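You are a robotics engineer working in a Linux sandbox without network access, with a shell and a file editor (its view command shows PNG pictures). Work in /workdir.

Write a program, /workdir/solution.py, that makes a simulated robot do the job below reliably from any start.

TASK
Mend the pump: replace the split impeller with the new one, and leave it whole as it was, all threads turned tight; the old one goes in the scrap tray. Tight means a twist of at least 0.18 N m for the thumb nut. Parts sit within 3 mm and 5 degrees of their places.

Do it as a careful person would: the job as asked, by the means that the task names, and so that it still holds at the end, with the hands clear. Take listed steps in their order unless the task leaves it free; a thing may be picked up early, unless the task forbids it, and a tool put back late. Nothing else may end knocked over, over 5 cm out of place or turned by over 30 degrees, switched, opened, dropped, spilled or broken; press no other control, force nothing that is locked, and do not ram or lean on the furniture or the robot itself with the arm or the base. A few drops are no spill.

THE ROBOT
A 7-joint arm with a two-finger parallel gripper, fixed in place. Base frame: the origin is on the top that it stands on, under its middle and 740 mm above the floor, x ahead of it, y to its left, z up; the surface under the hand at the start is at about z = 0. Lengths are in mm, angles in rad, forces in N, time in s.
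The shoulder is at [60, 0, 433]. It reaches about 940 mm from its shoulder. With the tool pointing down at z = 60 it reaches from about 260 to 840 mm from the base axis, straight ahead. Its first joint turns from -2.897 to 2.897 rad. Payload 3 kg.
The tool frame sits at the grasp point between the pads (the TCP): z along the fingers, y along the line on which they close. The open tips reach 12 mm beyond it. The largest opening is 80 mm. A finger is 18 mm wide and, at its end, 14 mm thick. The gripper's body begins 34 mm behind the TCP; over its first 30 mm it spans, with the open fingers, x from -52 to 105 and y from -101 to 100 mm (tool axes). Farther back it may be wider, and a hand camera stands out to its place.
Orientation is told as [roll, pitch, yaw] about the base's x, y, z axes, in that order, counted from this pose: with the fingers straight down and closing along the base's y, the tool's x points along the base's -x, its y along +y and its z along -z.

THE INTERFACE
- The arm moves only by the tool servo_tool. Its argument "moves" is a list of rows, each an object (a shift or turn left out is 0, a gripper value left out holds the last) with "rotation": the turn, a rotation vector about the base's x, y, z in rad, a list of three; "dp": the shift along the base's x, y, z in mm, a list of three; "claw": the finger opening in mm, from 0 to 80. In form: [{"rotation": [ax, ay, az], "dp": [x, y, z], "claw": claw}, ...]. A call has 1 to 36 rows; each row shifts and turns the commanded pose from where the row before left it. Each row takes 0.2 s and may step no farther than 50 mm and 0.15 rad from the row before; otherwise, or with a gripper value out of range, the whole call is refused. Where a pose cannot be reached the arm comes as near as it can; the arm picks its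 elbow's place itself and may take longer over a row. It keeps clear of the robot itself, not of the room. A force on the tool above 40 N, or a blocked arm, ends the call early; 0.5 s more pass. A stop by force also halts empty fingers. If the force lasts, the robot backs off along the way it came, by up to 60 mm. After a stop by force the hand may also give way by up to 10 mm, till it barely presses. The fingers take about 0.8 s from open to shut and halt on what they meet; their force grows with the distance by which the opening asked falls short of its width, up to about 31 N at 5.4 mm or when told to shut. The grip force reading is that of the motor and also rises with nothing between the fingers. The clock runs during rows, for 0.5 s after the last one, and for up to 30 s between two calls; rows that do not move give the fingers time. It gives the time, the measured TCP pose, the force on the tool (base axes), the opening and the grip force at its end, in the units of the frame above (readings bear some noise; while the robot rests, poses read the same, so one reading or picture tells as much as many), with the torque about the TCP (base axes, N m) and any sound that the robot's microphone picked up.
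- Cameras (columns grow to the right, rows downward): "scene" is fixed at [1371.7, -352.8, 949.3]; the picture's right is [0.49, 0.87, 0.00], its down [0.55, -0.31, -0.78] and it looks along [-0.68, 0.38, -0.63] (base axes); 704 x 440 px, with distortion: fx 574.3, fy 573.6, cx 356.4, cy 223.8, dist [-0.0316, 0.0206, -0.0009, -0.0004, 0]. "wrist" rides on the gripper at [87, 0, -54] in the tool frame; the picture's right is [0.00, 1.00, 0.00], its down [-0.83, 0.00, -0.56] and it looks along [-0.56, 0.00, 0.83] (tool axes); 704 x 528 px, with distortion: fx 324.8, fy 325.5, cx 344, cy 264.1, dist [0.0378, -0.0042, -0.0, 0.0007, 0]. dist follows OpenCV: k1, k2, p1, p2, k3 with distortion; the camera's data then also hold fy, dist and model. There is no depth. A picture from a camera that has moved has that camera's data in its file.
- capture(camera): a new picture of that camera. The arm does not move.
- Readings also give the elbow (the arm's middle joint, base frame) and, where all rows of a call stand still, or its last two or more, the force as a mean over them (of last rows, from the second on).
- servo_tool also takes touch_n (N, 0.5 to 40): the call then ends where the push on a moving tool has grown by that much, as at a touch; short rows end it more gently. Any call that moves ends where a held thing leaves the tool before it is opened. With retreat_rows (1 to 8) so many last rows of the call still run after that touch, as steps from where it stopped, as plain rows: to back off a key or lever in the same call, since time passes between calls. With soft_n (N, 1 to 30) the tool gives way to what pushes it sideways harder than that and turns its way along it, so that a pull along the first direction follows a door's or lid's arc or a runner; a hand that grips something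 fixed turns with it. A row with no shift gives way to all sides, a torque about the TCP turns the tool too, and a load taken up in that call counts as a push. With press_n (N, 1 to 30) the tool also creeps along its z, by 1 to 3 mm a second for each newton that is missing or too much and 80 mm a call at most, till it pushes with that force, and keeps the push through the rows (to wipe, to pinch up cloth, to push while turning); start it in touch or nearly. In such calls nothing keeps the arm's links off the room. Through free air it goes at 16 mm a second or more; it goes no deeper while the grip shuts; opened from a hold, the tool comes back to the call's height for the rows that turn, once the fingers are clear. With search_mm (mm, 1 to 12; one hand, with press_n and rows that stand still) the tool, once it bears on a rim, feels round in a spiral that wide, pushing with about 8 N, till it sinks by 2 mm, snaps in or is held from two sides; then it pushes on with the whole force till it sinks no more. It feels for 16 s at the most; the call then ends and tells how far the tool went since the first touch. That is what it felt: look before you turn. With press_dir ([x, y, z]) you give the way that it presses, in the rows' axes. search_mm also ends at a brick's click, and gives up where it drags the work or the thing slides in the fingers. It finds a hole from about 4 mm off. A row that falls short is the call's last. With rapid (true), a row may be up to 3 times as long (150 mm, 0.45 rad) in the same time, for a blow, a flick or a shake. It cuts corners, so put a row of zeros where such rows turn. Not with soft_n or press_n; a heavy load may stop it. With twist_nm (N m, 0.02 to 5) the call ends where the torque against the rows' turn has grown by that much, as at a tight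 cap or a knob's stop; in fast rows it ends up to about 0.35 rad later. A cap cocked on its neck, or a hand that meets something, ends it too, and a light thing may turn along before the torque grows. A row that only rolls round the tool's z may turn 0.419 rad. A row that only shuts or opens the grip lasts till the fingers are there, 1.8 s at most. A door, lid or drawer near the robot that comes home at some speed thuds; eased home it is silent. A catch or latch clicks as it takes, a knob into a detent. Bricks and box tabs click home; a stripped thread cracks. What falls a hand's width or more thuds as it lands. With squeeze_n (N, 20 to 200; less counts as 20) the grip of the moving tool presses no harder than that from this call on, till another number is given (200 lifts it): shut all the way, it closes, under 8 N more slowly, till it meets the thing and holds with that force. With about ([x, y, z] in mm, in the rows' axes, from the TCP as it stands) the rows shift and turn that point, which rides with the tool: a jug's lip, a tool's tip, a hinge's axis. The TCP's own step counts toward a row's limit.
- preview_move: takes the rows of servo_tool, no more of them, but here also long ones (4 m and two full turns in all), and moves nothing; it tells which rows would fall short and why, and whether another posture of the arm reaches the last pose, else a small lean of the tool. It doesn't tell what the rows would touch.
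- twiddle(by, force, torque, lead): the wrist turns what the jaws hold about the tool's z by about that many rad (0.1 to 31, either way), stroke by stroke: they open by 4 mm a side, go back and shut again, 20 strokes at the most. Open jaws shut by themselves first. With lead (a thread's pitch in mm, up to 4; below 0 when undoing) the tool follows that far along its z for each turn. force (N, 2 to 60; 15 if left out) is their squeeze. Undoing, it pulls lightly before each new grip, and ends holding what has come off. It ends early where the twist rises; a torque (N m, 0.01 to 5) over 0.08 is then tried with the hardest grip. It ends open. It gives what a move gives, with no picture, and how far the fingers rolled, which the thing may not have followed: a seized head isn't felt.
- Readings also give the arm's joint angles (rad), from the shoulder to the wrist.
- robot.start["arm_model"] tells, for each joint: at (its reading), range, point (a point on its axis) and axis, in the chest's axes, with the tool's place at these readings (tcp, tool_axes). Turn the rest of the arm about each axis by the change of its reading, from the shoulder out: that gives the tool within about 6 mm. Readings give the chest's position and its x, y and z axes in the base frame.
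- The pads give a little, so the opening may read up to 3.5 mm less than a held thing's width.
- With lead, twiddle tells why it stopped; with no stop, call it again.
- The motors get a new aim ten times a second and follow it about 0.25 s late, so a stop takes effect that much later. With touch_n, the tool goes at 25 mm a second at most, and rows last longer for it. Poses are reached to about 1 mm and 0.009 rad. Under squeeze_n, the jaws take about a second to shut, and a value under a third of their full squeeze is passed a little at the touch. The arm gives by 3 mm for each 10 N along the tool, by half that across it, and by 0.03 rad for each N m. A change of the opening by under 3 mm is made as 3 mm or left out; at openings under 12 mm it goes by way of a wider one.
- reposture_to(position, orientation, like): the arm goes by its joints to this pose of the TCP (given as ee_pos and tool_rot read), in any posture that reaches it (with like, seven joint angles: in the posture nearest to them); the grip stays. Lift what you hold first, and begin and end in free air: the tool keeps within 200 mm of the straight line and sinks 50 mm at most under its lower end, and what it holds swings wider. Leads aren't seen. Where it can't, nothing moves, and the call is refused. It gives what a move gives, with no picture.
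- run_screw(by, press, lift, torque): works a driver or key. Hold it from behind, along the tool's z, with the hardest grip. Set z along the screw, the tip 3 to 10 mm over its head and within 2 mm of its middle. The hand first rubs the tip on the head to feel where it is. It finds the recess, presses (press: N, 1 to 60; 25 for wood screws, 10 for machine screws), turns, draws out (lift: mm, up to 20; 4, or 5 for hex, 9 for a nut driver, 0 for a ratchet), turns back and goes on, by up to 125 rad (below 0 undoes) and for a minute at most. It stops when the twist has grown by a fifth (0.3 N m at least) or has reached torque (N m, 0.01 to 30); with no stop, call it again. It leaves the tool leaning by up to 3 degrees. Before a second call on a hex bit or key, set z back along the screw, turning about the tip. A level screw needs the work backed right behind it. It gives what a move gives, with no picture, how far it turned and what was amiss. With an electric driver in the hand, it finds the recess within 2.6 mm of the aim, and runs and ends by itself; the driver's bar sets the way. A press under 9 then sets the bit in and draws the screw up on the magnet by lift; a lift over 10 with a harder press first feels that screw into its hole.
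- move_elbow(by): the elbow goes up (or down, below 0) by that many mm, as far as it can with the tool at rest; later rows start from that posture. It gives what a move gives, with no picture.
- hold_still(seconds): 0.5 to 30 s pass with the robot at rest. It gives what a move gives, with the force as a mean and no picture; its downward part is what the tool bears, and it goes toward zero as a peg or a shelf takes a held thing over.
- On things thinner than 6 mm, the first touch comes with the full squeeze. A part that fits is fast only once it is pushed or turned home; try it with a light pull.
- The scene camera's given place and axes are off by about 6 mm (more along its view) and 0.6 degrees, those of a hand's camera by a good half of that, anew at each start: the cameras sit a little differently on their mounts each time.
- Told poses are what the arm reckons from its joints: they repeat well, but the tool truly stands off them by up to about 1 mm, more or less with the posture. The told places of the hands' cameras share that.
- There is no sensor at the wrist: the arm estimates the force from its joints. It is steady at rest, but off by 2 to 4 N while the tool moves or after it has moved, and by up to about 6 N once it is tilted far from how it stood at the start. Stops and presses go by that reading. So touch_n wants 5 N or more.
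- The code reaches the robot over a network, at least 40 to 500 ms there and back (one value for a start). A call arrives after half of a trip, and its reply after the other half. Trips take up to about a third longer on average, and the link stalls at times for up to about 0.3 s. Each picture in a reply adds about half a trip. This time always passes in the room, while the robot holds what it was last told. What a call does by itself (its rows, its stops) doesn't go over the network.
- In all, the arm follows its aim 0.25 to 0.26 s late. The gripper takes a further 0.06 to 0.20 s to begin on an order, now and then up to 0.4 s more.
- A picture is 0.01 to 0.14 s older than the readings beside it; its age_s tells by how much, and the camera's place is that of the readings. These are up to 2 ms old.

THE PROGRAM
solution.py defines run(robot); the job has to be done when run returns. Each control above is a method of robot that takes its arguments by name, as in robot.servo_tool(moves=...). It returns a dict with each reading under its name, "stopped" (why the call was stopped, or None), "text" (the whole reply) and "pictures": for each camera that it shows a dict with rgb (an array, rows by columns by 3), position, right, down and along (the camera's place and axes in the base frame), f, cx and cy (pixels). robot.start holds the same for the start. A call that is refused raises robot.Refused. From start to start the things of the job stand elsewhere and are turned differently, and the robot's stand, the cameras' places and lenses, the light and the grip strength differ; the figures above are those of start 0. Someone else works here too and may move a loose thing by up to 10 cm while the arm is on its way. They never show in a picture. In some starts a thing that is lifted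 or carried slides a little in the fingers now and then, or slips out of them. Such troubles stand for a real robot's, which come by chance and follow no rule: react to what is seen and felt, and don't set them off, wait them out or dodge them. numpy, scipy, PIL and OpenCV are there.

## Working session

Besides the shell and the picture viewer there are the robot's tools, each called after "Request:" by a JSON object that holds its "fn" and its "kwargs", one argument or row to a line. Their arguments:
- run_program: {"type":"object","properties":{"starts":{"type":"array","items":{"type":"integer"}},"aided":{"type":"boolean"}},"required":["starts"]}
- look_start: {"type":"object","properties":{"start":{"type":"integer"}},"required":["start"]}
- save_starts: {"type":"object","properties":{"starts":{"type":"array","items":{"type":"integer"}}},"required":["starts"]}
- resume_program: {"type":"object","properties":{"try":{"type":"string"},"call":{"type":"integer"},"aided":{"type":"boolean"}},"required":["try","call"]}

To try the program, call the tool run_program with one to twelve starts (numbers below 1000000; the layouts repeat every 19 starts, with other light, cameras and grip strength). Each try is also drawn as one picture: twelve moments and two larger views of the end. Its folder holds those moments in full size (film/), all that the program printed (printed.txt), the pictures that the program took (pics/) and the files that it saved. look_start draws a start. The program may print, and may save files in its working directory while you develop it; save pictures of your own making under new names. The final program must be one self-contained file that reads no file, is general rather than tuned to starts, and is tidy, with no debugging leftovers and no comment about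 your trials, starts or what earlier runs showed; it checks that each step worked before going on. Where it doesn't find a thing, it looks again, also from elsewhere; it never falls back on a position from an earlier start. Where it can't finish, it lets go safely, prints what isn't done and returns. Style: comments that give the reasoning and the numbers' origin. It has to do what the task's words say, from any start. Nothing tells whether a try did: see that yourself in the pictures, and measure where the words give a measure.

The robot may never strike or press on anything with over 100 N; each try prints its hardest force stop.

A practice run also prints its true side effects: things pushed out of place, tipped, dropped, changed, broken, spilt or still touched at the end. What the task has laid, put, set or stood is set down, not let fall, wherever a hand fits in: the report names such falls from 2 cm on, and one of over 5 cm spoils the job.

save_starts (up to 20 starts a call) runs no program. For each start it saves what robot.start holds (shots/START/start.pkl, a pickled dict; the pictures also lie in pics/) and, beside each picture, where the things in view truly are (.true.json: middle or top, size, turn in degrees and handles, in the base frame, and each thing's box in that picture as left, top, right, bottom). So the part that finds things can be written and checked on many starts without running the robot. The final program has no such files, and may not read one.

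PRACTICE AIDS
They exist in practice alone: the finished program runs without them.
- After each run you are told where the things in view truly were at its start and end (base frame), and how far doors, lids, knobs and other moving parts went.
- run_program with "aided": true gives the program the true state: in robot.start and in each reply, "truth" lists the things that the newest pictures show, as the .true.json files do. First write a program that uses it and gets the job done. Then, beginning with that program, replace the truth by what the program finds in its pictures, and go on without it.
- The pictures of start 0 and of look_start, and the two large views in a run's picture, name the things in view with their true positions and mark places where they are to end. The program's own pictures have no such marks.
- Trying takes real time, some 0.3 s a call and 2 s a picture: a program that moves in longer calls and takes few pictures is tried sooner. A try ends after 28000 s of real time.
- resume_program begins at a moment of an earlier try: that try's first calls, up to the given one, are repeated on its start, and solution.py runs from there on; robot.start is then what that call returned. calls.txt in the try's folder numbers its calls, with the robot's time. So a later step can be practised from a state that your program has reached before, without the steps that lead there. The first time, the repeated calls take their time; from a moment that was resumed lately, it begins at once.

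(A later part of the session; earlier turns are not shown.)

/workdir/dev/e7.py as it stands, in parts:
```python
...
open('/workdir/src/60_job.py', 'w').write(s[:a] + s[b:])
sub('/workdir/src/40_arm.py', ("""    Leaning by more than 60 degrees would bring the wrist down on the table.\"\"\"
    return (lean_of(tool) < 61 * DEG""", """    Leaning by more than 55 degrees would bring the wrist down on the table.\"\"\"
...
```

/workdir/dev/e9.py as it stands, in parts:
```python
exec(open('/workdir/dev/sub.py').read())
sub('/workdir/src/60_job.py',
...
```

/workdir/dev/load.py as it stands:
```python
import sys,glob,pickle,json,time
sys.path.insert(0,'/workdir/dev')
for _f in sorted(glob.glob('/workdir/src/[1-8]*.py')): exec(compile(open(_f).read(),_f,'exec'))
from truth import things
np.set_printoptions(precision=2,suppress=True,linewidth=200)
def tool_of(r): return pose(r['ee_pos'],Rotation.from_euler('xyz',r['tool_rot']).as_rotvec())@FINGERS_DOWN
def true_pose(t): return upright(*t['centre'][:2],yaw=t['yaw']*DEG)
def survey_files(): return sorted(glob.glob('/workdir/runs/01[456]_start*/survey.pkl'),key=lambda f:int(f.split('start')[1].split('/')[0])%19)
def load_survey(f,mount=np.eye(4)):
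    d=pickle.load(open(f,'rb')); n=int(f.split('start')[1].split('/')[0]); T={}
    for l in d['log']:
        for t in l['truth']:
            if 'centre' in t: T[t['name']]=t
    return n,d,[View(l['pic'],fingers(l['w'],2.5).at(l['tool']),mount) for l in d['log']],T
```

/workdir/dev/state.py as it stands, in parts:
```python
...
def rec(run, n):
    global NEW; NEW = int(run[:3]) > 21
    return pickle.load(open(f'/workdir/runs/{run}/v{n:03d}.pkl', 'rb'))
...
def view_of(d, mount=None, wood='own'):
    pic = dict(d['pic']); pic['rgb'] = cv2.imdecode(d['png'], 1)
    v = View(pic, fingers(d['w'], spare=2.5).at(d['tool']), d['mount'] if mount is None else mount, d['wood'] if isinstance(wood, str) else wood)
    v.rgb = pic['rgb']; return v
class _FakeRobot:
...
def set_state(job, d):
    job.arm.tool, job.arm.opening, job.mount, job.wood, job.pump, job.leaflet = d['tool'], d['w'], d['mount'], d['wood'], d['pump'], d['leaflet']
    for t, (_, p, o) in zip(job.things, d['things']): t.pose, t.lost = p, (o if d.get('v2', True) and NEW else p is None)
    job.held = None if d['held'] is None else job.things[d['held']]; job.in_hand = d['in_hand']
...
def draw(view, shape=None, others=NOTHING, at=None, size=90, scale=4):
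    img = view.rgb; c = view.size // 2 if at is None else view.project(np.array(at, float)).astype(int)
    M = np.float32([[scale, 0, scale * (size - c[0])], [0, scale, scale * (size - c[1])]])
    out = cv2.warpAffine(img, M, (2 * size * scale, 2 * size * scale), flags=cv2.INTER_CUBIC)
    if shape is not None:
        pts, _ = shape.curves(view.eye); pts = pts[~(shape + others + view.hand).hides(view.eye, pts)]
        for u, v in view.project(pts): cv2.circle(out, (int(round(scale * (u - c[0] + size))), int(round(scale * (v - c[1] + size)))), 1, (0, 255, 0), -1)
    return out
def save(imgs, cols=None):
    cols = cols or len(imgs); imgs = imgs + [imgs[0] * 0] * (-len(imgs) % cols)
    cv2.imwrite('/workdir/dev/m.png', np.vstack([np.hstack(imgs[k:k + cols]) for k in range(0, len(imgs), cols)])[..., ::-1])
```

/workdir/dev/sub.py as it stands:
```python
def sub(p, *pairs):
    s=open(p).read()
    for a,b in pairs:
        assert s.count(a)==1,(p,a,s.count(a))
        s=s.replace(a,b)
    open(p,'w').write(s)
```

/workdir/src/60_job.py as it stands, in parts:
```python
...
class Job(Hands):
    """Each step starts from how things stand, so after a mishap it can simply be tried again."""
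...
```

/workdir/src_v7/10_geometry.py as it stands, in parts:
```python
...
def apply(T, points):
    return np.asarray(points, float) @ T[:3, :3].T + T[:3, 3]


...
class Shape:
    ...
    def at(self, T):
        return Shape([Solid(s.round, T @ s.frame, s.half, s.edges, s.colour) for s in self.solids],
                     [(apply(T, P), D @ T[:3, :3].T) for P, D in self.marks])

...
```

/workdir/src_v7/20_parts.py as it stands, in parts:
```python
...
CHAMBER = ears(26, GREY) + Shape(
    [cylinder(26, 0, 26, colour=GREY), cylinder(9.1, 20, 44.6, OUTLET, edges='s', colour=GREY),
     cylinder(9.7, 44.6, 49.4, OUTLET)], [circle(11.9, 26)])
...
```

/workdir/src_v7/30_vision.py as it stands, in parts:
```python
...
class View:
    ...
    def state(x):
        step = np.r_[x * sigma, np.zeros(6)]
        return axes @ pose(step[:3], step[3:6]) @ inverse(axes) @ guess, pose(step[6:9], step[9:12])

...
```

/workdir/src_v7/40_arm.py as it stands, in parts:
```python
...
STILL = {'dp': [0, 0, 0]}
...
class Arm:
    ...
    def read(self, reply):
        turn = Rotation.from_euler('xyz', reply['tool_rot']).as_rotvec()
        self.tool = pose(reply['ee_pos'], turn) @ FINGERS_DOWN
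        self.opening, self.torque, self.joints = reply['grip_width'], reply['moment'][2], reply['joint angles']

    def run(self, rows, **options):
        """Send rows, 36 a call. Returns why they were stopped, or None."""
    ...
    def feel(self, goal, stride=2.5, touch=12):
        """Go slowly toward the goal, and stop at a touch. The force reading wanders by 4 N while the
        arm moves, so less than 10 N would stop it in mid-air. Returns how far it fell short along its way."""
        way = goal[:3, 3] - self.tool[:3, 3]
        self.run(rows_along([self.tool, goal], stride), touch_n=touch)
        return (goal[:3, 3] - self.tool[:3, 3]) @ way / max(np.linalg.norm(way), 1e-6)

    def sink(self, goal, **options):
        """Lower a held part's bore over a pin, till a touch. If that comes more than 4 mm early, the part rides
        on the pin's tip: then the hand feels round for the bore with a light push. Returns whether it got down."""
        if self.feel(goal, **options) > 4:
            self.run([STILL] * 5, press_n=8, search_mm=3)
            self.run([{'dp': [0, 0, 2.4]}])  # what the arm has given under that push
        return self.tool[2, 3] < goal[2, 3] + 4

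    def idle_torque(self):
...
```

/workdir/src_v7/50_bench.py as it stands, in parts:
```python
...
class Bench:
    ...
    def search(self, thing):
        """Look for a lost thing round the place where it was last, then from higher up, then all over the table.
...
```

```bash
cd /workdir && grep -n "does not go onto" runs/046_start227/log.txt; n=$(grep -n "does not go onto" runs/046_start227/log.txt | head -1 | cut -d: -f1); sed -n "$((n-42)),$((n+100))p" runs/046_start227/log.txt | grep -v "~fit" | cut -c1-210
```

```text
659:    !! TROUBLE the thumb nut does not go onto its stud
718:    !! TROUBLE the thumb nut does not go onto its stud
      >333  1 [0. 0. 0.]  -> [478.6, 173.8, 131.3] [0.002, -0.007, 1.743] w 24.9 F [5.0, 2.2, -4.9] Mz 0.36 q3 0.134 q5 -0.195 q7 -1.211
      YAW -131.0 Mz 0.36
      >335  1 [0. 0. 0.]  -> [478.6, 173.8, 131.2] [0.002, -0.007, 1.731] w 42.8 F [-1.3, -0.1, 0.4] Mz 0.02 q3 0.133 q5 -0.192 q7 -1.201
      >336  4 [ 0.  0. 45.]  -> [478.0, 173.7, 176.5] [0.002, -0.007, 1.731] w 42.8 F [-0.8, 0.0, 1.2] Mz 0.15 q3 0.199 q5 -0.131 q7 -1.246
      LOOK 50 (call 337) T: thumb nut [478.0, 173.0] z [102.0, 134.0] yaw -131.0 tilt 0
      check_home(thumb nut, [ 28.3  28.3 102. ] yaw 45.0 tilt 0.0, (.)) call 337 t 674.7
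        match(thumb nut) -> [478.7 173.4 101.7] yaw 45.0 tilt 0.1
put_on(thumb nut) call 337 t 674.7
  pick(thumb nut, ()) call 337 t 674.7
    reach(thumb nut, .) call 337 t 674.7
      choose_grasp(thumb nut) -> [ 0.   0.  29.5] yaw 90.0 tilt 180.0 w 26
      >338  1 [0. 0. 0.]  -> [478.0, 173.7, 176.5] [0.002, -0.007, 1.731] w 42.8 F [-0.8, 0.0, 1.3] Mz 0.15 q3 0.199 q5 -0.131 q7 -1.246
      >339  14 [ -88.2 -169.4 -102. ]  -> [389.8, 4.4, 74.9] [-0.003, 0.004, 1.569] w 42.8 F [-0.1, -1.2, 0.6] Mz -0.04 q3 -0.072 q5 -0.187 q7 -1.403
      LOOK 51 (call 340) T: thumb nut [390.0, 5.0] z [0.0, 32.0] yaw 179.0 tilt 0
      match(thumb nut) -> [390.3   4.5  -0. ] yaw 180.0 tilt 0.0
      >341  3 [  0.5   0.1 -15.4]  -> [390.6, 4.8, 59.1] [-0.003, 0.004, 1.569] w 42.8 F [-0.9, -1.1, 1.0] Mz -0.14 q3 -0.075 q5 -0.183 q7 -1.4
      >342  8 [ -0.3  -0.3 -29.6] {'touch_n': 12} -> [390.5, 4.7, 30.0] [0.004, -0.004, 1.569] w 42.8 F [-0.1, -1.6, 1.4] Mz 0.1 q3 -0.072 q5 -0.187 q7 -1.398
      LOOK 52 (call 343) T: thumb nut [390.0, 5.0] z [0.0, 32.0] yaw 179.0 tilt 0
      match(thumb nut) -> [390.    4.5   0.1] yaw 180.0 tilt 0.0
      >344  3 [-0.5 -0.2 -0.4]  -> [390.7, 4.8, 28.9] [0.004, -0.004, 1.569] w 42.8 F [0.0, -1.3, 1.6] Mz 0.04 q3 -0.072 q5 -0.187 q7 -1.398
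      >345  3 [-0.7 -0.3  0.7]  -> [389.7, 4.3, 29.9] [-0.004, 0.004, 1.578] w 42.8 F [-1.1, -0.2, 1.3] Mz 0.02 q3 -0.084 q5 -0.183 q7 -1.401
    >346  1 [0. 0. 0.]  -> [389.6, 4.3, 29.8] [-0.004, 0.004, 1.578] w 24.9 F [-1.2, -0.2, 1.3] Mz 0.03 q3 -0.084 q5 -0.183 q7 -1.401
    >347  3 [-0.  0. 10.] {'touch_n': 16} -> [389.7, 4.1, 40.1] [-0.004, 0.004, 1.578] w 24.9 F [-0.7, -1.1, 0.7] Mz -0.12 q3 -0.084 q5 -0.188 q7 -1.401
  screw_on(thumb nut) call 347 t 689.9
    swing(thumb nut) -> (-0.82,2.39)
    offer(thumb nut, [-28.3 -28.3 102. ] yaw -115.9 tilt 0.0) call 347 t 689.9
      carry(thumb nut, [422.2 116.9 102.2] yaw -115.9 tilt 0.0, 24.50) call 347 t 689.9
        >348  22 [ 32.5 112.4 116.3]  -> [422.0, 116.7, 156.0] [-0.004, 0.007, 2.691] w 24.9 F [-0.8, -0.8, 1.5] Mz -0.12 q3 0.293 q5 -0.354 q7 -2.121
        LOOK 53 (call 349) T: thumb nut [421.0, 117.0] z [126.0, 158.0] yaw -117.0 tilt 0
      match(thumb nut) -> [421.6 116.7 126.3] yaw -116.2 tilt 0.5
      IN HAND [-0.4  0.3 29.6] change [-0.1  0.5 -0.1] [-0. -0. -0.]
      >350  3 [ 0.4  0.8 -7.6]  -> [422.2, 117.0, 148.2] [-0.002, 0.007, 2.7] w 24.9 F [-0.2, -1.4, 1.6] Mz -0.06 q3 0.257 q5 -0.398 q7 -2.096
    >351  7 [  0.2   0.5 -12.3] {'touch_n': 12} -> [423.0, 117.7, 143.3] [-0.007, 0.0, 2.7] w 24.9 F [0.0, -1.4, 1.8] Mz 0.16 q3 0.253 q5 -0.403 q7 -2.094 ## stopped in row 6: the force on the tool changed by a
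    >352  5 [0. 0. 0.] {'press_n': 8, 'search_mm': 3} -> [422.0, 116.7, 138.1] [0.0, -0.002, 2.703] w 24.9 F [-0.6, -0.2, 2.4] Mz -0.08 q3 0.229 q5 -0.429 q7 -2.077 ## stopped in row 5: it sank and bears again,
    >353  1 [0.  0.  2.4]  -> [422.0, 117.0, 140.3] [-0.002, -0.002, 2.705] w 24.9 F [-0.3, -0.9, 1.6] Mz -0.14 q3 0.241 q5 -0.421 q7 -2.086
    !! TROUBLE the thumb nut does not go onto its stud
back_off(thumb nut) call 353 t 706.3
  >354  8 [ 0.  -0.1 39.7] {'touch_n': 20} -> [421.7, 116.3, 179.9] [-0.002, -0.003, 2.703] w 24.9 F [-0.2, -1.0, 0.0] Mz 0.05 q3 0.438 q5 -0.192 q7 -2.258
put_on(thumb nut) call 354 t 708.7
  park(thumb nut) call 354 t 708.7
    choose_goal(.) -> [450.   5.   0.] yaw -140.0 tilt 0.0
    carry(thumb nut, [450.   5.   0.] yaw -140.0 tilt 0.0, 70) call 354 t 708.7
      >355  19 [  28.6 -111.4  -80.3]  -> [451.0, 5.4, 100.0] [-0.003, 0.004, 2.279] w 24.9 F [0.4, 0.2, 1.2] Mz -0.03 q3 0.04 q5 -0.382 q7 -1.972
      LOOK 54 (call 356) T: thumb nut [451.0, 5.0] z [70.0, 102.0] yaw -141.0 tilt 0
    match(thumb nut) -> [450.8   5.2  69.7] yaw -139.8 tilt 0.3
    IN HAND [ 0.   0.4 30.3] change [0.5 0.1 0.7] [ 0.  -0.   0.1]
    is_clear(.) -> True
    set_down(thumb nut, .) call 356 t 713.6
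      choose_goal(.) -> [450.   5.   0.] yaw -140.0 tilt 0.0
      >357  7 [ -0.9  -0.1 -55.7]  -> [449.7, 5.1, 44.3] [-0.003, 0.004, 2.279] w 24.9 F [-0.9, -0.1, 0.5] Mz -0.09 q3 -0.058 q5 -0.403 q7 -1.936
      >358  7 [  0.4   0.2 -15.5] {'touch_n': 12} -> [450.6, 5.0, 30.1] [-0.004, 0.003, 2.271] w 24.9 F [-0.5, -0.6, 0.8] Mz -0.17 q3 -0.07 q5 -0.398 q7 -1.925 ## stopped in row 7: the force on the tool changed
      let_go(thumb nut) call 358 t 719.0
        >359  2 [0. 0. 1.]  -> [450.8, 5.0, 31.2] [-0.004, 0.003, 2.271] w 42.8 F [-1.0, -0.7, 0.6] Mz -0.14 q3 -0.068 q5 -0.398 q7 -1.925
        >360  4 [-0.2 -0.  45. ]  -> [450.1, 5.4, 75.9] [-0.004, 0.003, 2.271] w 42.8 F [-0.2, -0.8, 1.3] Mz -0.09 q3 -0.012 q5 -0.417 q7 -1.929
        LOOK 55 (call 361) T: thumb nut [450.0, 5.0] z [0.0, 32.0] yaw -142.0 tilt 0
      match(thumb nut) -> [450.7   4.9   0. ] yaw -140.0 tilt 0.0
  pick(thumb nut, ()) call 361 t 721.9
    reach(thumb nut, .) call 361 t 721.9
      choose_grasp(thumb nut) -> [ 0.   0.  29.5] yaw 90.0 tilt 180.0 w 26
      >362  1 [0. 0. 0.]  -> [450.1, 5.4, 75.8] [-0.004, 0.003, 2.271] w 42.8 F [-0.2, -0.8, 1.4] Mz -0.09 q3 -0.012 q5 -0.417 q7 -1.929
      >363  7 [ 0.6 -0.5 -1.3]  -> [451.1, 4.6, 74.9] [-0.004, 0.003, 2.271] w 42.8 F [-0.2, -1.3, 0.0] Mz 0.27 q3 -0.012 q5 -0.431 q7 -1.918
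      LOOK 56 (call 364) T: thumb nut [450.0, 5.0] z [0.0, 32.0] yaw -142.0 tilt 0
      match(thumb nut) -> [450.5   4.9   0. ] yaw -140.0 tilt 0.0
      >365  3 [ -0.6   0.3 -15.4]  -> [450.8, 5.4, 59.3] [0.005, -0.004, 2.269] w 42.8 F [-1.7, -1.8, 1.6] Mz 0.09 q3 -0.024 q5 -0.433 q7 -1.911
      >366  3 [-0.3 -0.5  0.2]  -> [449.8, 4.6, 59.3] [-0.003, 0.004, 2.269] w 42.8 F [-1.1, -0.4, 1.1] Mz -0.01 q3 -0.042 q5 -0.436 q7 -1.908
      >367  3 [0.7 0.3 0.2]  -> [450.9, 4.7, 60.2] [0.002, -0.002, 2.271] w 42.8 F [-0.3, -1.2, 0.7] Mz 0.08 q3 -0.028 q5 -0.436 q7 -1.911
      >368  8 [ -0.4   0.2 -30.7] {'touch_n': 12} -> [451.4, 4.7, 29.5] [0.002, -0.002, 2.269] w 42.8 F [-0.9, -0.5, 2.4] Mz 0.04 q3 -0.065 q5 -0.436 q7 -1.897
      LOOK 57 (call 369) T: thumb nut [450.0, 5.0] z [0.0, 32.0] yaw -142.0 tilt 0
      match(thumb nut) -> [450.4   4.8   0. ] yaw -140.0 tilt 0.0
      >370  3 [-1.   0.1  0. ]  -> [449.5, 4.8, 28.9] [-0.003, 0.004, 2.264] w 42.8 F [-1.0, -1.8, 2.3] Mz 0.0 q3 -0.077 q5 -0.433 q7 -1.89
      >371  3 [0.9 0.  0.6]  -> [451.1, 4.7, 30.0] [-0.003, -0.005, 2.272] w 42.8 F [-1.1, 0.1, 1.1] Mz -0.13 q3 -0.059 q5 -0.443 q7 -1.899
      >372  3 [-0.7  0.1 -0.5]  -> [450.1, 5.0, 29.9] [0.005, 0.005, 2.263] w 42.8 F [-0.1, -0.7, 0.6] Mz -0.11 q3 -0.079 q5 -0.433 q7 -1.887
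    >373  1 [0. 0. 0.]  -> [450.1, 5.1, 29.8] [0.005, 0.005, 2.263] w 24.9 F [0.0, -0.8, 0.7] Mz -0.11 q3 -0.079 q5 -0.433 q7 -1.887
    >374  3 [ 0.   0.1 10. ] {'touch_n': 16} -> [449.7, 5.2, 39.1] [0.005, 0.005, 2.263] w 24.9 F [-1.7, -1.1, 0.6] Mz 0.02 q3 -0.07 q5 -0.438 q7 -1.885
  screw_on(thumb nut) call 374 t 739.6
    swing(thumb nut) -> (-0.82,2.39)
    offer(thumb nut, [-28.3 -28.3 102. ] yaw -115.1 tilt 0.0) call 374 t 739.6
      carry(thumb nut, [422.1 117.5 102.3] yaw -115.0 tilt 0.0, 24.50) call 374 t 739.6
        >375  21 [-28.  112.4 117.5]  -> [422.1, 117.1, 156.9] [0.004, 0.005, 2.698] w 24.9 F [-0.4, -1.0, 1.3] Mz 0.0 q3 0.374 q5 -0.436 q7 -2.065
        LOOK 58 (call 376) T: thumb nut [422.0, 117.0] z [127.0, 159.0] yaw -117.0 tilt 0
      match(thumb nut) -> [421.9 116.7 127.3] yaw -115.1 tilt 0.4
      IN HAND [-0.   0.4 29.6] change [-0.3  0.6 -0.2] [-0. -0.  0.]
      >377  3 [-0.   0.9 -8.7]  -> [421.6, 117.8, 148.5] [0.004, 0.005, 2.707] w 24.9 F [-1.0, -1.9, 0.7] Mz 0.05 q3 0.326 q5 -0.494 q7 -2.028
    >378  7 [  0.5   0.2 -12.8] {'touch_n': 12} -> [422.3, 117.7, 142.3] [0.005, 0.005, 2.7] w 24.9 F [-1.4, -1.0, 1.9] Mz 0.1 q3 0.267 q5 -0.492 q7 -2.018 ## stopped in row 7: the force on the tool changed by 
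    >379  5 [0. 0. 0.] {'press_n': 8, 'search_mm': 3} -> [422.0, 116.8, 137.7] [0.003, -0.005, 2.703] w 24.9 F [0.3, -0.3, 2.8] Mz 0.0 q3 0.276 q5 -0.494 q7 -2.03 ## stopped in row 5: it sank and bears again, o
    >380  1 [0.  0.  2.4]  -> [422.1, 116.7, 139.8] [0.003, -0.005, 2.703] w 24.9 F [-0.4, -0.9, 1.9] Mz 0.01 q3 0.286 q5 -0.483 q7 -2.039
    !! TROUBLE the thumb nut does not go onto its stud
back_off(thumb nut) call 380 t 755.4
  >381  9 [ 0.2  0.  40.2] {'touch_n': 20} -> [421.9, 116.5, 180.9] [0.003, -0.005, 2.703] w 24.9 F [0.4, -1.4, 0.6] Mz 0.01 q3 0.506 q5 -0.22 q7 -2.238
put_on(thumb nut) call 381 t 757.9
  park(thumb nut) call 381 t 757.9
    choose_goal(.) -> [450.   5.   0.] yaw -140.0 tilt 0.0
    carry(thumb nut, [450.   5.   0.] yaw -140.0 tilt 0.0, 70) call 381 t 757.9
      >382  19 [  28.4 -111.1  -81.3]  -> [450.6, 5.7, 99.0] [0.009, 0.003, 2.269] w 24.9 F [-0.8, -0.9, 0.8] Mz 0.03 q3 0.056 q5 -0.485 q7 -1.878
      LOOK 59 (call 383) T: thumb nut [450.0, 5.0] z [69.0, 101.0] yaw -142.0 tilt 1
    match(thumb nut) -> [450.4   5.3  69.4] yaw -139.7 tilt 0.3
    IN HAND [ 0.1  0.1 29.6] change [ 0.1 -0.2  0.1] [ 0.  0. -0.]
    is_clear(.) -> True
    set_down(thumb nut, .) call 383 t 762.9
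      choose_goal(.) -> [450.   5.   0.] yaw -140.0 tilt 0.0
      >384  7 [ -0.6  -0.3 -55.4]  -> [450.0, 5.2, 43.7] [0.0, 0.003, 2.26] w 24.9 F [-0.4, -0.9, 1.0] Mz -0.27 q3 -0.066 q5 -0.51 q7 -1.829
      >385  7 [  0.    0.2 -15.6] {'touch_n': 12} -> [450.1, 5.3, 30.0] [0.007, 0.009, 2.26] w 24.9 F [-1.8, -3.4, 7.5] Mz -0.07 q3 -0.094 q5 -0.504 q7 -1.817
      let_go(thumb nut) call 385 t 768.0
        >386  2 [0. 0. 1.]  -> [450.2, 5.4, 28.9] [0.007, 0.009, 2.26] w 42.8 F [0.0, -1.0, 1.1] Mz -0.04 q3 -0.098 q5 -0.504 q7 -1.815
        >387  4 [-0.   0.5 45. ]  -> [449.8, 5.5, 74.0] [0.007, 0.009, 2.26] w 42.8 F [-0.6, -0.5, 1.0] Mz -0.07 q3 -0.028 q5 -0.52 q7 -1.826
        LOOK 60 (call 388) T: thumb nut [450.0, 5.0] z [0.0, 32.0] yaw -142.0 tilt 0
      match(thumb nut) -> [450.4   4.9   0. ] yaw -140.0 tilt 0.0
  pick(thumb nut, ()) call 388 t 770.9
    reach(thumb nut, .) call 388 t 770.9
      choose_grasp(thumb nut) -> [ 0.   0.  29.5] yaw 90.0 tilt 180.0 w 26
      >389  1 [0. 0. 0.]  -> [449.8, 5.6, 74.0] [0.007, 0.009, 2.26] w 42.8 F [-0.6, -0.5, 1.0] Mz -0.07 q3 -0.028 q5 -0.52 q7 -1.826
      >390  7 [ 0.6 -0.7  0.5]  -> [450.4, 4.8, 74.8] [-0.002, 0.0, 2.269] w 42.8 F [-0.1, -1.2, 0.6] Mz -0.21 q3 0.0 q5 -0.531 q7 -1.84
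      LOOK 61 (call 391) T: thumb nut [450.0, 5.0] z [0.0, 32.0] yaw -142.0 tilt 0
      match(thumb nut) -> [450.3   4.8   0. ] yaw -140.0 tilt 0.0
      >392  3 [ -0.1   0.  -15.3]  -> [450.9, 4.9, 59.2] [0.0, 0.0, 2.269] w 42.8 F [0.1, -0.3, 1.2] Mz 0.0 q3 -0.033 q5 -0.536 q7 -1.827
      >393  3 [-0.6 -0.1  0.3]  -> [449.6, 5.1, 59.3] [-0.002, 0.0, 2.269] w 42.8 F [0.5, -1.1, 0.3] Mz -0.12 q3 -0.037 q5 -0.538 q7 -1.826
      >394  3 [ 0.7 -0.3  0.2]  -> [450.8, 5.1, 59.1] [0.0, 0.0, 2.269] w 42.8 F [0.7, -1.2, 1.4] Mz -0.12 q3 -0.033 q5 -0.536 q7 -1.827
      >395  8 [ -0.5  -0.3 -29.6] {'touch_n': 12} -> [450.5, 4.7, 29.7] [0.0, 0.0, 2.267] w 42.8 F [-0.5, -0.3, 2.0] Mz -0.08 q3 -0.08 q5 -0.536 q7 -1.812
      LOOK 62 (call 396) T: thumb nut [450.0, 5.0] z [0.0, 32.0] yaw -142.0 tilt 0
      match(thumb nut) -> [450.4   4.8   0.1] yaw -140.0 tilt 0.0
      >397  3 [-0.1  0.1 -0.1]  -> [450.5, 4.8, 29.9] [0.0, 0.002, 2.269] w 42.8 F [-0.5, -0.3, 2.0] Mz -0.08 q3 -0.08 q5 -0.536 q7 -1.812
    >398  1 [0. 0. 0.]  -> [450.4, 4.8, 29.8] [0.0, 0.0, 2.269] w 24.9 F [-0.5, -0.8, 1.4] Mz -0.01 q3 -0.082 q5 -0.536 q7 -1.81
    >399  3 [ 0.  0. 10.] {'touch_n': 16} -> [449.3, 4.9, 39.9] [0.0, 0.0, 2.269] w 24.9 F [-0.9, -0.9, 0.1] Mz 0.0 q3 -0.07 q5 -0.543 q7 -1.812
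```

```bash
cd /workdir && cat > dev/e10.py <<'E'
exec(open('/workdir/dev/sub.py').read())
sub('/workdir/src/40_arm.py',
("""        if self.feel(goal, **options) > 4:
            self.run([STILL] * 5, press_n=8, search_mm=3)
            self.run([{'dp': [0, 0, 2.4]}])  # what the arm has given under that push
        return self.tool[2, 3] < goal[2, 3] + 4
""", """        if self.feel(goal, **options) < 4:
            return True
        self.run([STILL] * 5, press_n=8, search_mm=3)
        is_down = self.tool[2, 3] < goal[2, 3] + 4
        self.run([{'dp': [0, 0, 2.4]}])  # what the arm has given under that push
        return is_down
"""))
E
python3 dev/e10.py; n=$(grep -n "cannot be made out" runs/046_start228/log.txt | head -1 | cut -d: -f1); sed -n "$((n-32)),$((n+22))p" runs/046_start228/log.txt | cut -c1-190; grep -h -A1 "search_mm" runs/04[016]*/log.txt | cut -c1-330 | head -40
```

```text
        ~fit 0.40 moved [-0.1  0.1 -0.1] [0.  0.  0.6]
        ~fit 0.29 moved [-0.9 -0.2 -0. ] [-0.   0.   2.4]
        ~fit 0.23 moved [-0.   0.4  0. ] [ 0.  -0.   1.5]
        ~fit 0.39 moved [-0.1 -3.9 -0.1] [0.  0.  0.6]
        ~fit 0.19 moved [ 0.5  1.4 -0. ] [-0.   0.   0.4]
      match(pump chamber) -> None
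      SPOT pump chamber views 1 fallen False -> True [335.4 190.8   0.1] yaw -139.0 tilt 0.0 cpu 0.9 | T [341.0, 195.0, 13.0] yaw 41.0 tilt 0
      >189  24 [ 0.6  0.5 -0.2]  -> [334.3, 190.6, 22.0] [0.0, 0.003, -1.641] w 69.1 F [-1.5, 3.5, -0.7] Mz 0.2 q3 0.41 q5 1.009 q7 1.304
      >190  3 [1.1 0.2 0.1]  -> [335.8, 191.0, 22.0] [0.0, 0.003, -1.639] w 69.1 F [-0.2, 0.8, 0.0] Mz 0.23 q3 0.405 q5 1.012 q7 1.3
    >191  1 [0. 0. 0.]  -> [335.7, 190.6, 22.2] [-0.003, -0.003, -1.639] w 50.0 F [1.2, 3.4, -1.0] Mz 0.09 q3 0.387 q5 1.031 q7 1.295
    >192  3 [ 0.  0. 10.] {'touch_n': 16} -> [335.8, 190.3, 32.4] [-0.003, -0.003, -1.639] w 50.0 F [-1.1, 0.2, -2.3] Mz 0.04 q3 0.372 q5 1.058 q7 1.288
  choose_goal((([549.9 145.4  69.1] yaw -0.0 tilt 0.0))) -> [549.9 145.4  69.1] yaw -0.0 tilt 0.0
  seat(pump chamber, [ 0.  0. 70.] yaw -0.0 tilt 0.0) call 192 t 426.4
    offer(pump chamber, [ 0.  0. 70.] yaw -0.0 tilt 0.0) call 192 t 426.4
      carry(pump chamber, [549.9 145.4  69.1] yaw -0.0 tilt 0.0, 56.50) call 192 t 426.4
        >193  32 [214.  -44.6 115.3]  -> [551.0, 147.2, 147.5] [0.0, -0.002, 0.789] w 50.0 F [-1.1, 2.3, -1.6] Mz 0.18 q3 -0.066 q5 0.082 q7 -0.559
        LOOK 38 (call 194) T: pump chamber [555.0, 153.0] z [125.0, 152.0] yaw 60.0 tilt 0
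        ~fit 0.42 moved [ 0.7  1.4 -0.8] [ 0.4 -0.3  0.5]
        ~fit 0.25 moved [0.3 0.7 1.3] [-0.1  0.1  0.1]
        ~fit 0.24 moved [1.4 0.6 0.8] [ 0.7 -0.7 -0.8]
        ~fit 0.41 moved [-1.9 -1.2 -1. ] [ 0.4 -0.4  0.8]
        ~fit 0.20 moved [ 0.4  0.9 -2. ] [ 0.2 -0.2  0.1]
        ~fit 0.22 moved [ 0.8  0.7 -0. ] [ 1.6 -1.6 -0.1]
        ~fit 0.26 moved [-0.9  0.5  0.8] [ 0.3 -0.3  0.9]
        ~fit 0.22 moved [-1.1 -0.5  0.2] [-0.8  0.8  0.4]
        ~fit 0.24 moved [-2.7 -2.2  0.7] [-1.7  1.7 -0.6]
        ~fit 0.27 moved [-0.1  0.2 -0.5] [-0.5  0.5  1.6]
        ~fit 0.30 moved [ 1.   1.7 -1.5] [ 0.1 -0.1  1.8]
        ~fit 0.28 moved [0.2 0.5 1.4] [ 1.4 -1.4  1.5]
        ~fit 0.26 moved [ 1.   1.8 -1.5] [ 0.2 -0.1  2.1]
      match(pump chamber) -> None
      IN HAND [ 0.3 -0.2 22.1] change [0. 0. 0.] [0. 0. 0.]
      !! TROUBLE the pump chamber cannot be made out in the hand
back_off(pump chamber) call 194 t 433.8
  >195  7 [-0.  -0.  32.5] {'touch_n': 20} -> [551.2, 146.8, 179.6] [0.0, -0.002, 0.79] w 50.0 F [-0.8, 1.6, -2.6] Mz 0.04 q3 -0.077 q5 0.066 q7 -0.546
put_on(pump chamber) call 195 t 436.7
  park(pump chamber) call 195 t 436.7
    choose_goal(.) -> [385. 205.   0.] yaw 20.0 tilt 0.0
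    carry(pump chamber, [385. 205.   0.] yaw 20.0 tilt 0.0, 70) call 195 t 436.7
      >196  23 [-166.4   58.5  -87.5]  -> [384.3, 205.7, 92.4] [-0.002, -0.003, 1.131] w 50.0 F [-0.4, 2.7, -1.6] Mz 0.03 q3 0.0 q5 -0.075 q7 -0.51
      LOOK 39 (call 197) T: pump chamber [386.0, 212.0] z [67.0, 97.0] yaw 80.0 tilt 2
      ~fit 0.39 moved [ 0.6  1.1 -2.1] [-1.2  0.5  0.6]
      ~fit 0.23 moved [0.6 1.5 0. ] [-1.3  0.6 -1. ]
      ~fit 0.38 moved [ 2.2  4.6 -2. ] [-1.2  0.6  1. ]
      ~fit 0.18 moved [-0.9 -1.6  1.5] [-0.3  0.1 -1. ]
      ~fit 0.12 moved [ 0.7  1.5 -2.9] [ 1.2 -0.6 -0.1]
      ~fit 0.28 moved [ 2.1  4.7 -3.4] [ 3.8 -1.8 -1.5]
      ~fit 0.18 moved [-0.7 -1.2  0.8] [-0.9  0.4  0.2]
      ~fit 0.17 moved [-1.  -1.9  0.3] [-1.8  0.9 -1.1]
      ~fit 0.15 moved [-1.  -0.6  0.5] [-1.5  0.7 -1.4]
      ~fit 0.40 moved [ 0.6  1.2 -0.2] [-1.   0.5  0. ]
      ~fit 0.40 moved [ 0.6  1.1 -0.2] [-1.1  0.5 -0.4]
      ~fit 0.42 moved [ 0.6  1.2 -0.2] [-1.   0.5 -0.7]
      ~fit 0.39 moved [ 0.7  1.3 -0.2] [-1.   0.5  0.1]
    match(pump chamber) -> [385.  206.7  68.1] yaw 41.9 tilt 1.1
    >224  5 [0. 0. 0.] {'press_n': 8, 'search_mm': 3} -> [550.7, 145.6, 116.1] [0.001, 0.002, -2.873] w 24.8 F [-0.2, -2.3, 0.6] Mz 0.18 q3 0.752 q5 -1.04 q7 -2.417 ## stopped in row 5: it sank and bears again, or is held from two sides; the commanded pose is now the measured one
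    let_go(inlet cover) call 224 t 458.6
--
    >297  5 [0. 0. 0.] {'press_n': 8, 'search_mm': 3} -> [421.4, 166.4, 138.4] [-0.007, -0.003, 2.819] w 24.9 F [1.6, 0.5, 0.6] Mz -0.14 q3 0.565 q5 -0.834 q7 -1.782 ## stopped in row 5: it sank and bears again, or is held from two sides; the commanded pose is now the measured one
    >298  23 [0. 0. 0.] {'press_n': 7, 'about': [np.float64(-0.2680526650943875), np.float64(0.3328523601020663), np.float64(-1.2652781248136193)]} -> [422.7, 166.1, 137.9] [-0.002, -0.005, -0.389] w 24.9 F [2.9, -2.5, 6.4] Mz -0.12 q3 -0.019 q5 -0.002 q7 0.824
--
    >230  5 [0. 0. 0.] {'press_n': 8, 'search_mm': 3} -> [476.8, 173.7, 137.6] [-0.01, 0.023, 2.78] w 24.8 F [1.3, -0.4, 0.5] Mz 0.09 q3 0.492 q5 -0.754 q7 -1.831 ## stopped in row 5: it sank and bears again, or is held from two sides; the commanded pose is now the measured one
    >231  23 [0. 0. 0.] {'press_n': 7, 'about': [np.float64(1.0466763560073673), np.float64(-0.07337645947401938), np.float64(0.40100926231454537)]} -> [478.9, 173.5, 137.0] [-0.011, 0.021, -0.417] w 24.8 F [-0.2, -0.2, 5.2] Mz 0.19 q3 -0.03 q5 0.072 q7 0.75
--
    >295  5 [0. 0. 0.] {'press_n': 8, 'search_mm': 3} -> [520.7, 66.9, 136.8] [0.005, 0.002, 2.527] w 24.7 F [-0.9, 0.5, 0.7] Mz -0.01 q3 -0.162 q5 0.216 q7 -2.538 ## stopped in row 5: it sank and bears again, or is held from two sides; the commanded pose is now the measured one
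    >296  23 [0. 0. 0.] {'press_n': 7, 'about': [np.float64(0.5388366760807912), np.float64(-0.22183638862203736), np.float64(0.8409968532670575)]} -> [522.1, 66.0, 136.4] [0.007, 0.0, -0.674] w 24.7 F [-1.1, -1.7, 5.3] Mz -0.01 q3 -0.637 q5 0.855 q7 0.201
--
    >186  5 [0. 0. 0.] {'press_n': 8, 'search_mm': 3} -> [179.5, 455.6, 98.6] [-0.004, 0.018, -2.37] w 12.8 F [2.8, -0.1, 0.6] Mz 0.02 q3 0.243 q5 -0.613 q7 -2.14 ## stopped in row 5: it sank and bears again, or is held from two sides; the commanded pose is now the measured one
    let_go(new impeller) call 186 t 478.0
--
    >212  5 [0. 0. 0.] {'press_n': 8, 'search_mm': 3} -> [499.9, 194.8, 100.3] [0.003, 0.014, -2.625] w 13.0 F [-3.5, -0.8, 11.5] Mz -0.35 q3 0.126 q5 -0.316 q7 -3.005
    let_go(new impeller) call 212 t 520.0
--
    >406  5 [0. 0. 0.] {'press_n': 8, 'search_mm': 3} -> [471.3, 116.6, 136.9] [0.002, -0.007, 2.658] w 25.0 F [3.3, -0.7, 1.5] Mz 0.23 q3 -0.204 q5 0.335 q7 -2.632 ## stopped in row 5: it sank and bears again, or is held from two sides; the commanded pose is now the measured one
    >407  23 [0. 0. 0.] {'press_n': 7, 'about': [np.float64(0.28534212741266174), np.float64(0.08913609532901035), np.float64(0.2119530113002952)]} -> [471.8, 116.4, 136.4] [0.003, -0.007, -0.536] w 25.0 F [-0.1, -0.6, 5.4] Mz 0.14 q3 -0.667 q5 0.93 q7 0.141
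--
    >261  5 [0. 0. 0.] {'press_n': 8, 'search_mm': 3} -> [529.4, 172.8, 136.4] [0.002, 0.009, 2.738] w 24.7 F [1.8, 2.0, 1.6] Mz 0.15 q3 0.824 q5 -1.035 q7 -1.676 ## stopped in row 5: it sank and bears again, or is held from two sides; the commanded pose is now the measured one
    >262  23 [0. 0. 0.] {'press_n': 7, 'about': [np.float64(-0.9401419457130942), np.float64(0.3140772786283037), np.float64(0.9361945843940305)]} -> [528.0, 173.3, 136.4] [0.0, 0.007, -0.462] w 25.1 F [0.2, -1.5, 5.5] Mz 0.39 q3 0.269 q5 -0.342 q7 1.061
--
    >181  5 [0. 0. 0.] {'press_n': 8, 'search_mm': 3} -> [350.2, 144.2, 100.3] [-0.009, 0.005, -2.618] w 12.8 F [-2.0, 4.8, 6.3] Mz 0.01 q3 0.344 q5 -1.447 q7 -2.098
    >182  1 [0.  0.  2.4]  -> [350.4, 144.2, 100.4] [-0.011, 0.004, -2.618] w 12.8 F [-2.9, 7.1, 0.5] Mz -0.01 q3 0.346 q5 -1.436 q7 -2.11
--
    >198  5 [0. 0. 0.] {'press_n': 8, 'search_mm': 3} -> [550.2, 93.7, 99.6] [-0.003, 0.014, 3.133] w 12.9 F [2.7, 0.9, 1.5] Mz 0.02 q3 0.281 q5 -0.571 q7 -2.529 ## stopped in row 5: it sank and bears again, or is held from two sides; the commanded pose is now the measured one
    >199  1 [0.  0.  2.4]  -> [550.0, 93.4, 102.0] [-0.002, 0.012, 3.133] w 12.9 F [1.5, 0.5, 1.5] Mz -0.01 q3 0.286 q5 -0.567 q7 -2.531
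--
    >351  5 [0. 0. 0.] {'press_n': 8, 'search_mm': 3} -> [184.4, 422.8, 137.0] [0.002, -0.003, -2.606] w 24.8 F [-0.2, 1.3, 1.7] Mz 0.04 q3 0.784 q5 -1.011 q7 -1.677 ## stopped in row 5: it sank and bears again, or is held from two sides; the commanded pose is now the measured one
    >352  1 [0.  0.  2.4]  -> [184.5, 422.9, 139.2] [0.002, -0.003, -2.607] w 24.8 F [0.8, -1.1, 1.3] Mz 0.03 q3 0.791 q5 -1.004 q7 -1.682
--
    >352  5 [0. 0. 0.] {'press_n': 8, 'search_mm': 3} -> [422.0, 116.7, 138.1] [0.0, -0.002, 2.703] w 24.9 F [-0.6, -0.2, 2.4] Mz -0.08 q3 0.229 q5 -0.429 q7 -2.077 ## stopped in row 5: it sank and bears again, or is held from two sides; the commanded pose is now the measured one
    >353  1 [0.  0.  2.4]  -> [422.0, 117.0, 140.3] [-0.002, -0.002, 2.705] w 24.9 F [-0.3, -0.9, 1.6] Mz -0.14 q3 0.241 q5 -0.421 q7 -2.086
--
    >379  5 [0. 0. 0.] {'press_n': 8, 'search_mm': 3} -> [422.0, 116.8, 137.7] [0.003, -0.005, 2.703] w 24.9 F [0.3, -0.3, 2.8] Mz 0.0 q3 0.276 q5 -0.494 q7 -2.03 ## stopped in row 5: it sank and bears again, or is held from two sides; the commanded pose is now the measured one
    >380  1 [0.  0.  2.4]  -> [422.1, 116.7, 139.8] [0.003, -0.005, 2.703] w 24.9 F [-0.4, -0.9, 1.9] Mz 0.01 q3 0.286 q5 -0.483 q7 -2.039
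--
    >177  5 [0. 0. 0.] {'press_n': 8, 'search_mm': 3} -> [179.6, 456.0, 99.0] [0.005, 0.005, -2.361] w 13.0 F [0.4, -0.7, 1.2] Mz 0.04 q3 0.511 q5 -0.946 q7 -1.922 ## stopped in row 5: it sank and bears again, or is held from two sides; the commanded pose is now the measured one
```

```bash
cd /workdir && n=$(grep -n "cannot be made out" runs/046_start228/log.txt | head -1 | cut -d: -f1); sed -n "$((n-50)),$((n-27))p" runs/046_start228/log.txt | cut -c1-190; sed -n "$((n+22)),$((n+75))p" runs/046_start228/log.txt | grep -v "^ *>" | cut -c1-190; cat > dev/t3.py <<'E'
exec(open('/workdir/dev/state.py').read())
ims=[]
for n in (36, 37, 38):
    d = rec('046_start228', n); v = view_of(d); job = Job(_FakeRobot()); set_state(job, d)
    T = job.chamber.pose if not job.held else job.arm.tool @ job.in_hand
    ims.append(draw(v, CHAMBER.at(T), at=apply(T, (0,0,13)), size=150, scale=2))
save(ims)
E
python3 dev/t3.py
```

```text
        ~fit 0.09 moved [1.5 1.2 0. ] [ 0.  -0.  -0.3]
      match(pump chamber) -> None
      SPOT pump chamber views 1 fallen False -> True [335.5 190.7   0.1] yaw 35.0 tilt 0.0 cpu 0.9 | T [341.0, 195.0, 13.0] yaw 41.0 tilt 0
      choose_grasp(pump chamber) -> [ 0.  0. 22.] yaw -135.0 tilt 180.0 w 52
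      >181  1 [0. 0. 0.]  -> [385.9, 205.3, 67.0] [0.005, 0.004, 1.485] w 69.1 F [-0.2, 2.9, 1.2] Mz 0.33 q3 -0.021 q5 -0.393 q7 -0.614
      >182  8 [-50.4 -14.6   0.1]  -> [335.3, 190.0, 66.8] [0.0, -0.004, 1.4] w 69.1 F [-1.2, 2.8, 0.0] Mz 0.06 q3 -0.112 q5 -0.354 q7 -0.511
      LOOK 36 (call 183) T: pump chamber [341.0, 195.0] z [0.0, 26.0] yaw 41.0 tilt 0
        ~fit 0.43 moved [-0.1 -0.2 -0.1] [-0. -0. -1.]
        ~fit 0.33 moved [-1.8  0.   0. ] [ 0. -0.  3.]
        ~fit 0.28 moved [ 1.2  0.1 -0. ] [-0.  -0.   1.8]
        ~fit 0.19 moved [-0.2 -1.8  0. ] [0.  0.  1.5]
        ~fit 0.43 moved [-0.   3.8 -0.1] [-0.   0.  -0.4]
      match(pump chamber) -> [335.4 190.5  -0.1] yaw 34.0 tilt 0.0
      >184  3 [  0.1   0.5 -14.9]  -> [335.7, 190.4, 52.7] [0.0, -0.003, 1.382] w 69.1 F [0.3, 0.6, 0.9] Mz 0.05 q3 -0.117 q5 -0.339 q7 -0.499
      >185  3 [-0.3  0.1 -0.8]  -> [334.8, 191.2, 51.5] [0.002, 0.005, 1.374] w 69.1 F [-0.3, 1.4, 0.9] Mz 0.24 q3 -0.117 q5 -0.33 q7 -0.49
      >186  3 [ 0.6 -0.7  0.4]  -> [336.0, 190.6, 51.7] [-0.005, 0.0, 1.379] w 69.1 F [-0.7, 1.6, -0.3] Mz 0.04 q3 -0.126 q5 -0.33 q7 -0.496
      >187  8 [ -0.6  -0.1 -29.8] {'touch_n': 12} -> [334.8, 190.3, 22.3] [0.003, -0.002, 1.379] w 69.1 F [0.3, 2.6, 0.3] Mz 0.23 q3 -0.122 q5 -0.325 q7 -0.496
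      LOOK 37 (call 188) T: pump chamber [341.0, 195.0] z [0.0, 26.0] yaw 41.0 tilt 0
        ~fit 0.40 moved [-0.1  0.1 -0.1] [0.  0.  0.6]
        ~fit 0.29 moved [-0.9 -0.2 -0. ] [-0.   0.   2.4]
        ~fit 0.23 moved [-0.   0.4  0. ] [ 0.  -0.   1.5]
        ~fit 0.39 moved [-0.1 -3.9 -0.1] [0.  0.  0.6]
        ~fit 0.19 moved [ 0.5  1.4 -0. ] [-0.   0.   0.4]
      match(pump chamber) -> None
    match(pump chamber) -> [385.  206.7  68.1] yaw 41.9 tilt 1.1
    ~fit 0.34 moved [ 0.   0.2 -0.3] [-0.   0.   0.4]
    IN HAND [-1.7 -0.1 24.5] change [-2.   0.1  2.5] [ -0.1   0.  -22.5]
    is_clear(.) -> True
    set_down(pump chamber, .) call 197 t 442.3
      choose_goal(.) -> [385. 205.   0.] yaw 40.0 tilt 0.0
      let_go(pump chamber) call 199 t 447.5
        LOOK 40 (call 202) T: pump chamber [394.0, 206.0] z [0.0, 26.0] yaw 77.0 tilt 0
        ~fit 0.13 moved [ 1.1 -0.4 -0. ] [-0.   0.   1.4]
        ~fit 0.13 moved [ 0.3 -1.1 -0. ] [ 0.  0. -1.]
        ~fit 0.13 moved [-0.1  0.1 -0. ] [-0.   0.   0.7]
        ~fit 0.11 moved [-0.6 -0.4  0. ] [ 0.  -0.   0.3]
        ~fit 0.14 moved [ 0.3 -0.   0. ] [ 0.  -0.   2.8]
      match(pump chamber) -> None
      SPOT pump chamber views 1 fallen False -> True [392.2 199.2   0. ] yaw 76.8 tilt 0.0 cpu 0.8 | T [394.0, 206.0, 13.0] yaw 77.0 tilt 0
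  pick(pump chamber, ([549.9 145.4  69.1] yaw -0.0 tilt 0.0)) call 202 t 450.1
    reach(pump chamber, .) call 202 t 450.1
      choose_grasp(pump chamber) -> [ 0.  0. 22.] yaw -135.0 tilt 180.0 w 52
      LOOK 41 (call 205) T: pump chamber [394.0, 206.0] z [0.0, 26.0] yaw 77.0 tilt 0
        ~fit 0.75 moved [ 0.2 -0.2 -0.3] [-0.  -0.   0.2]
      match(pump chamber) -> [392.4 199.   -0.2] yaw 77.0 tilt 0.0
      LOOK 42 (call 210) T: pump chamber [394.0, 206.0] z [0.0, 26.0] yaw 77.0 tilt 0
        ~fit 0.66 moved [ 0.2 -0.2 -0.2] [ 0.  -0.  -0.1]
      match(pump chamber) -> [392.6 198.9  -0.4] yaw 76.9 tilt 0.0
  choose_goal((([549.9 145.4  69.1] yaw -0.0 tilt 0.0))) -> [549.9 145.4  69.1] yaw -0.0 tilt 0.0
  seat(pump chamber, [ 0.  0. 70.] yaw -0.0 tilt 0.0) call 213 t 466.7
    offer(pump chamber, [ 0.  0. 70.] yaw -0.0 tilt 0.0) call 213 t 466.7
      carry(pump chamber, [549.9 145.4  69.1] yaw -0.0 tilt 0.0, 56.50) call 213 t 466.7
        LOOK 43 (call 215) T: pump chamber [557.0, 146.0] z [126.0, 152.0] yaw 0.0 tilt 0
        ~fit 0.69 moved [ 1.1  0.9 -0.1] [ 0.3 -0.4  0.3]
      match(pump chamber) -> [550.6 147.2 125.6] yaw 0.4 tilt 0.4
      ~fit 0.65 moved [-0.1 -0.1  0.2] [ 0. -0.  0.]
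      IN HAND [-1.3 -0.1 21.6] change [-1.1 -0.1 -0. ] [ 0.  -0.  -0.3]
      ~fit 0.81 moved [0.1 0.  0.3] [ 0. -0. -0.]
      LOOK 44 (call 217) T: pump chamber [557.0, 145.0] z [119.0, 145.0] yaw 0.0 tilt 0
        ~fit 0.71 moved [ 0.2  0.2 -0.4] [ 0.4 -0.4 -0.1]
      match(pump chamber) -> [550.1 145.9 117.9] yaw -0.1 tilt 0.5
      ~fit 0.64 moved [-0.1 -0.1  0.2] [ 0.  -0.  -0.1]
      IN HAND [-1.2 -0.1 21.9] change [ 0.1 -0.   0.3] [ 0.  -0.   0.1]
```

View /workdir/dev/m.png

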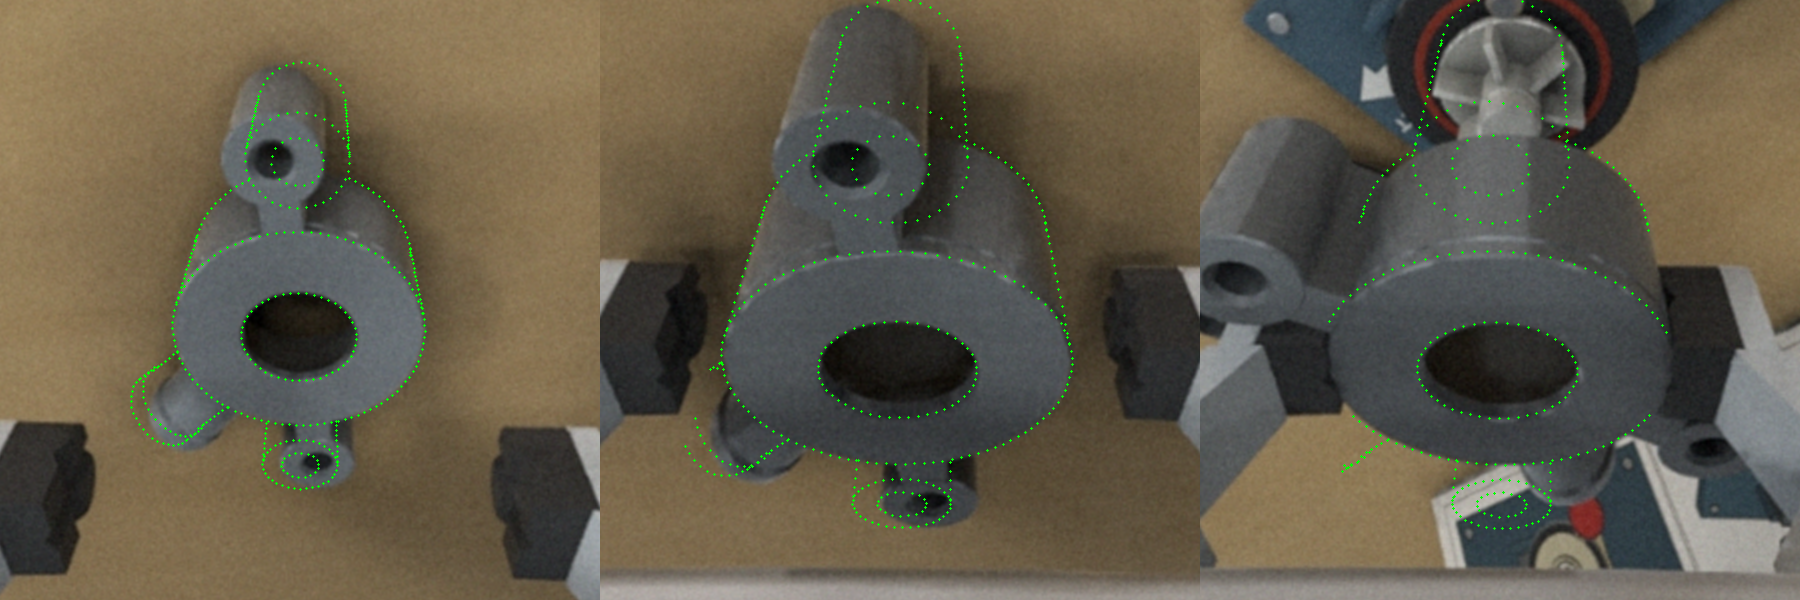

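```bash
cd /workdir && cat > dev/t3.py <<'E'
import re, glob
for f in sorted(glob.glob('/workdir/runs/0[234]*/log.txt')):
    if int(f.split('/')[-2][:3]) < 27: continue
    last = {}
    for l in open(f):
        m = re.search(r'LOOK.*T: (.*?) \[(.*?), (.*?)\].* yaw (\S+) tilt', l)
        if m: last[m.group(1)] = (m.group(2), m.group(3), m.group(4))
        m = re.search(r'SPOT (pump chamber|inlet cover|new impeller|scrap tray) views 1 fallen False -> True (\[.*?\]) yaw (\S+) tilt \S+ cpu \S+( \| T (\[.*?\]) yaw (\S+))?', l)
        if m: print(f.split('/')[-2], m.group(1), m.group(2), m.group(3), 'T', m.group(5), m.group(6))
E
python3 dev/t3.py; grep -h "match(pump chamber)\|match(inlet cover)" -B1 runs/04[016]*/log.txt | grep "~fit" | awk '{print int($2*20)/20}' | sort -n | uniq -c
```

```text
027_start59 new impeller [594.2 297.7  -0.2] 56.8 T [594.0, 298.0, 11.0] 117.0
027_start60 new impeller [106.4 608.    0. ] 14.4 T [105.0, 608.0, 11.0] -166.0
033_start56 new impeller [609.  -10.3  -0.3] 12.0 T [610.0, -9.0, 11.0] 13.0
034_start1000 new impeller [490.2 250.8   0.3] 43.3 T None None
034_start1009 new impeller [579.8 168.    0. ] 1.3 T None None
034_start1010 new impeller [ 17.  528.4   0.3] 14.3 T None None
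037_start201 new impeller [ 450.  -116.    -0.4] 111.9 T [450.0, -115.0, 11.0] -8.0
039_start200 new impeller [529.4 315.8   0. ] 3.1 T [529.0, 315.0, 11.0] 3.0
041_start223 new impeller [663.8  75.7   0.1] 13.4 T [664.0, 76.0, 11.0] -47.0
046_start228 pump chamber [335.5 190.7   0.1] 35.0 T [341.0, 195.0, 13.0] 41.0
046_start228 pump chamber [335.4 190.8   0.1] -139.0 T [341.0, 195.0, 13.0] 41.0
046_start228 pump chamber [392.2 199.2   0. ] 76.8 T [394.0, 206.0, 13.0] 77.0
046_start232 new impeller [300.3 643.1   0.1] 26.0 T [300.0, 643.0, 11.0] -94.0
046_start234 pump chamber [620.  -28.7   0. ] -24.4 T [627.0, -32.0, 13.0] -25.0
      2 0.05
      1 0.1
      4 0.15
      5 0.2
      4 0.25
      1 0.3
      7 0.35
     12 0.4
      5 0.45
     29 0.6
     61 0.65
     88 0.7
    119 0.75
    111 0.8
     97 0.85
      8 0.9
```

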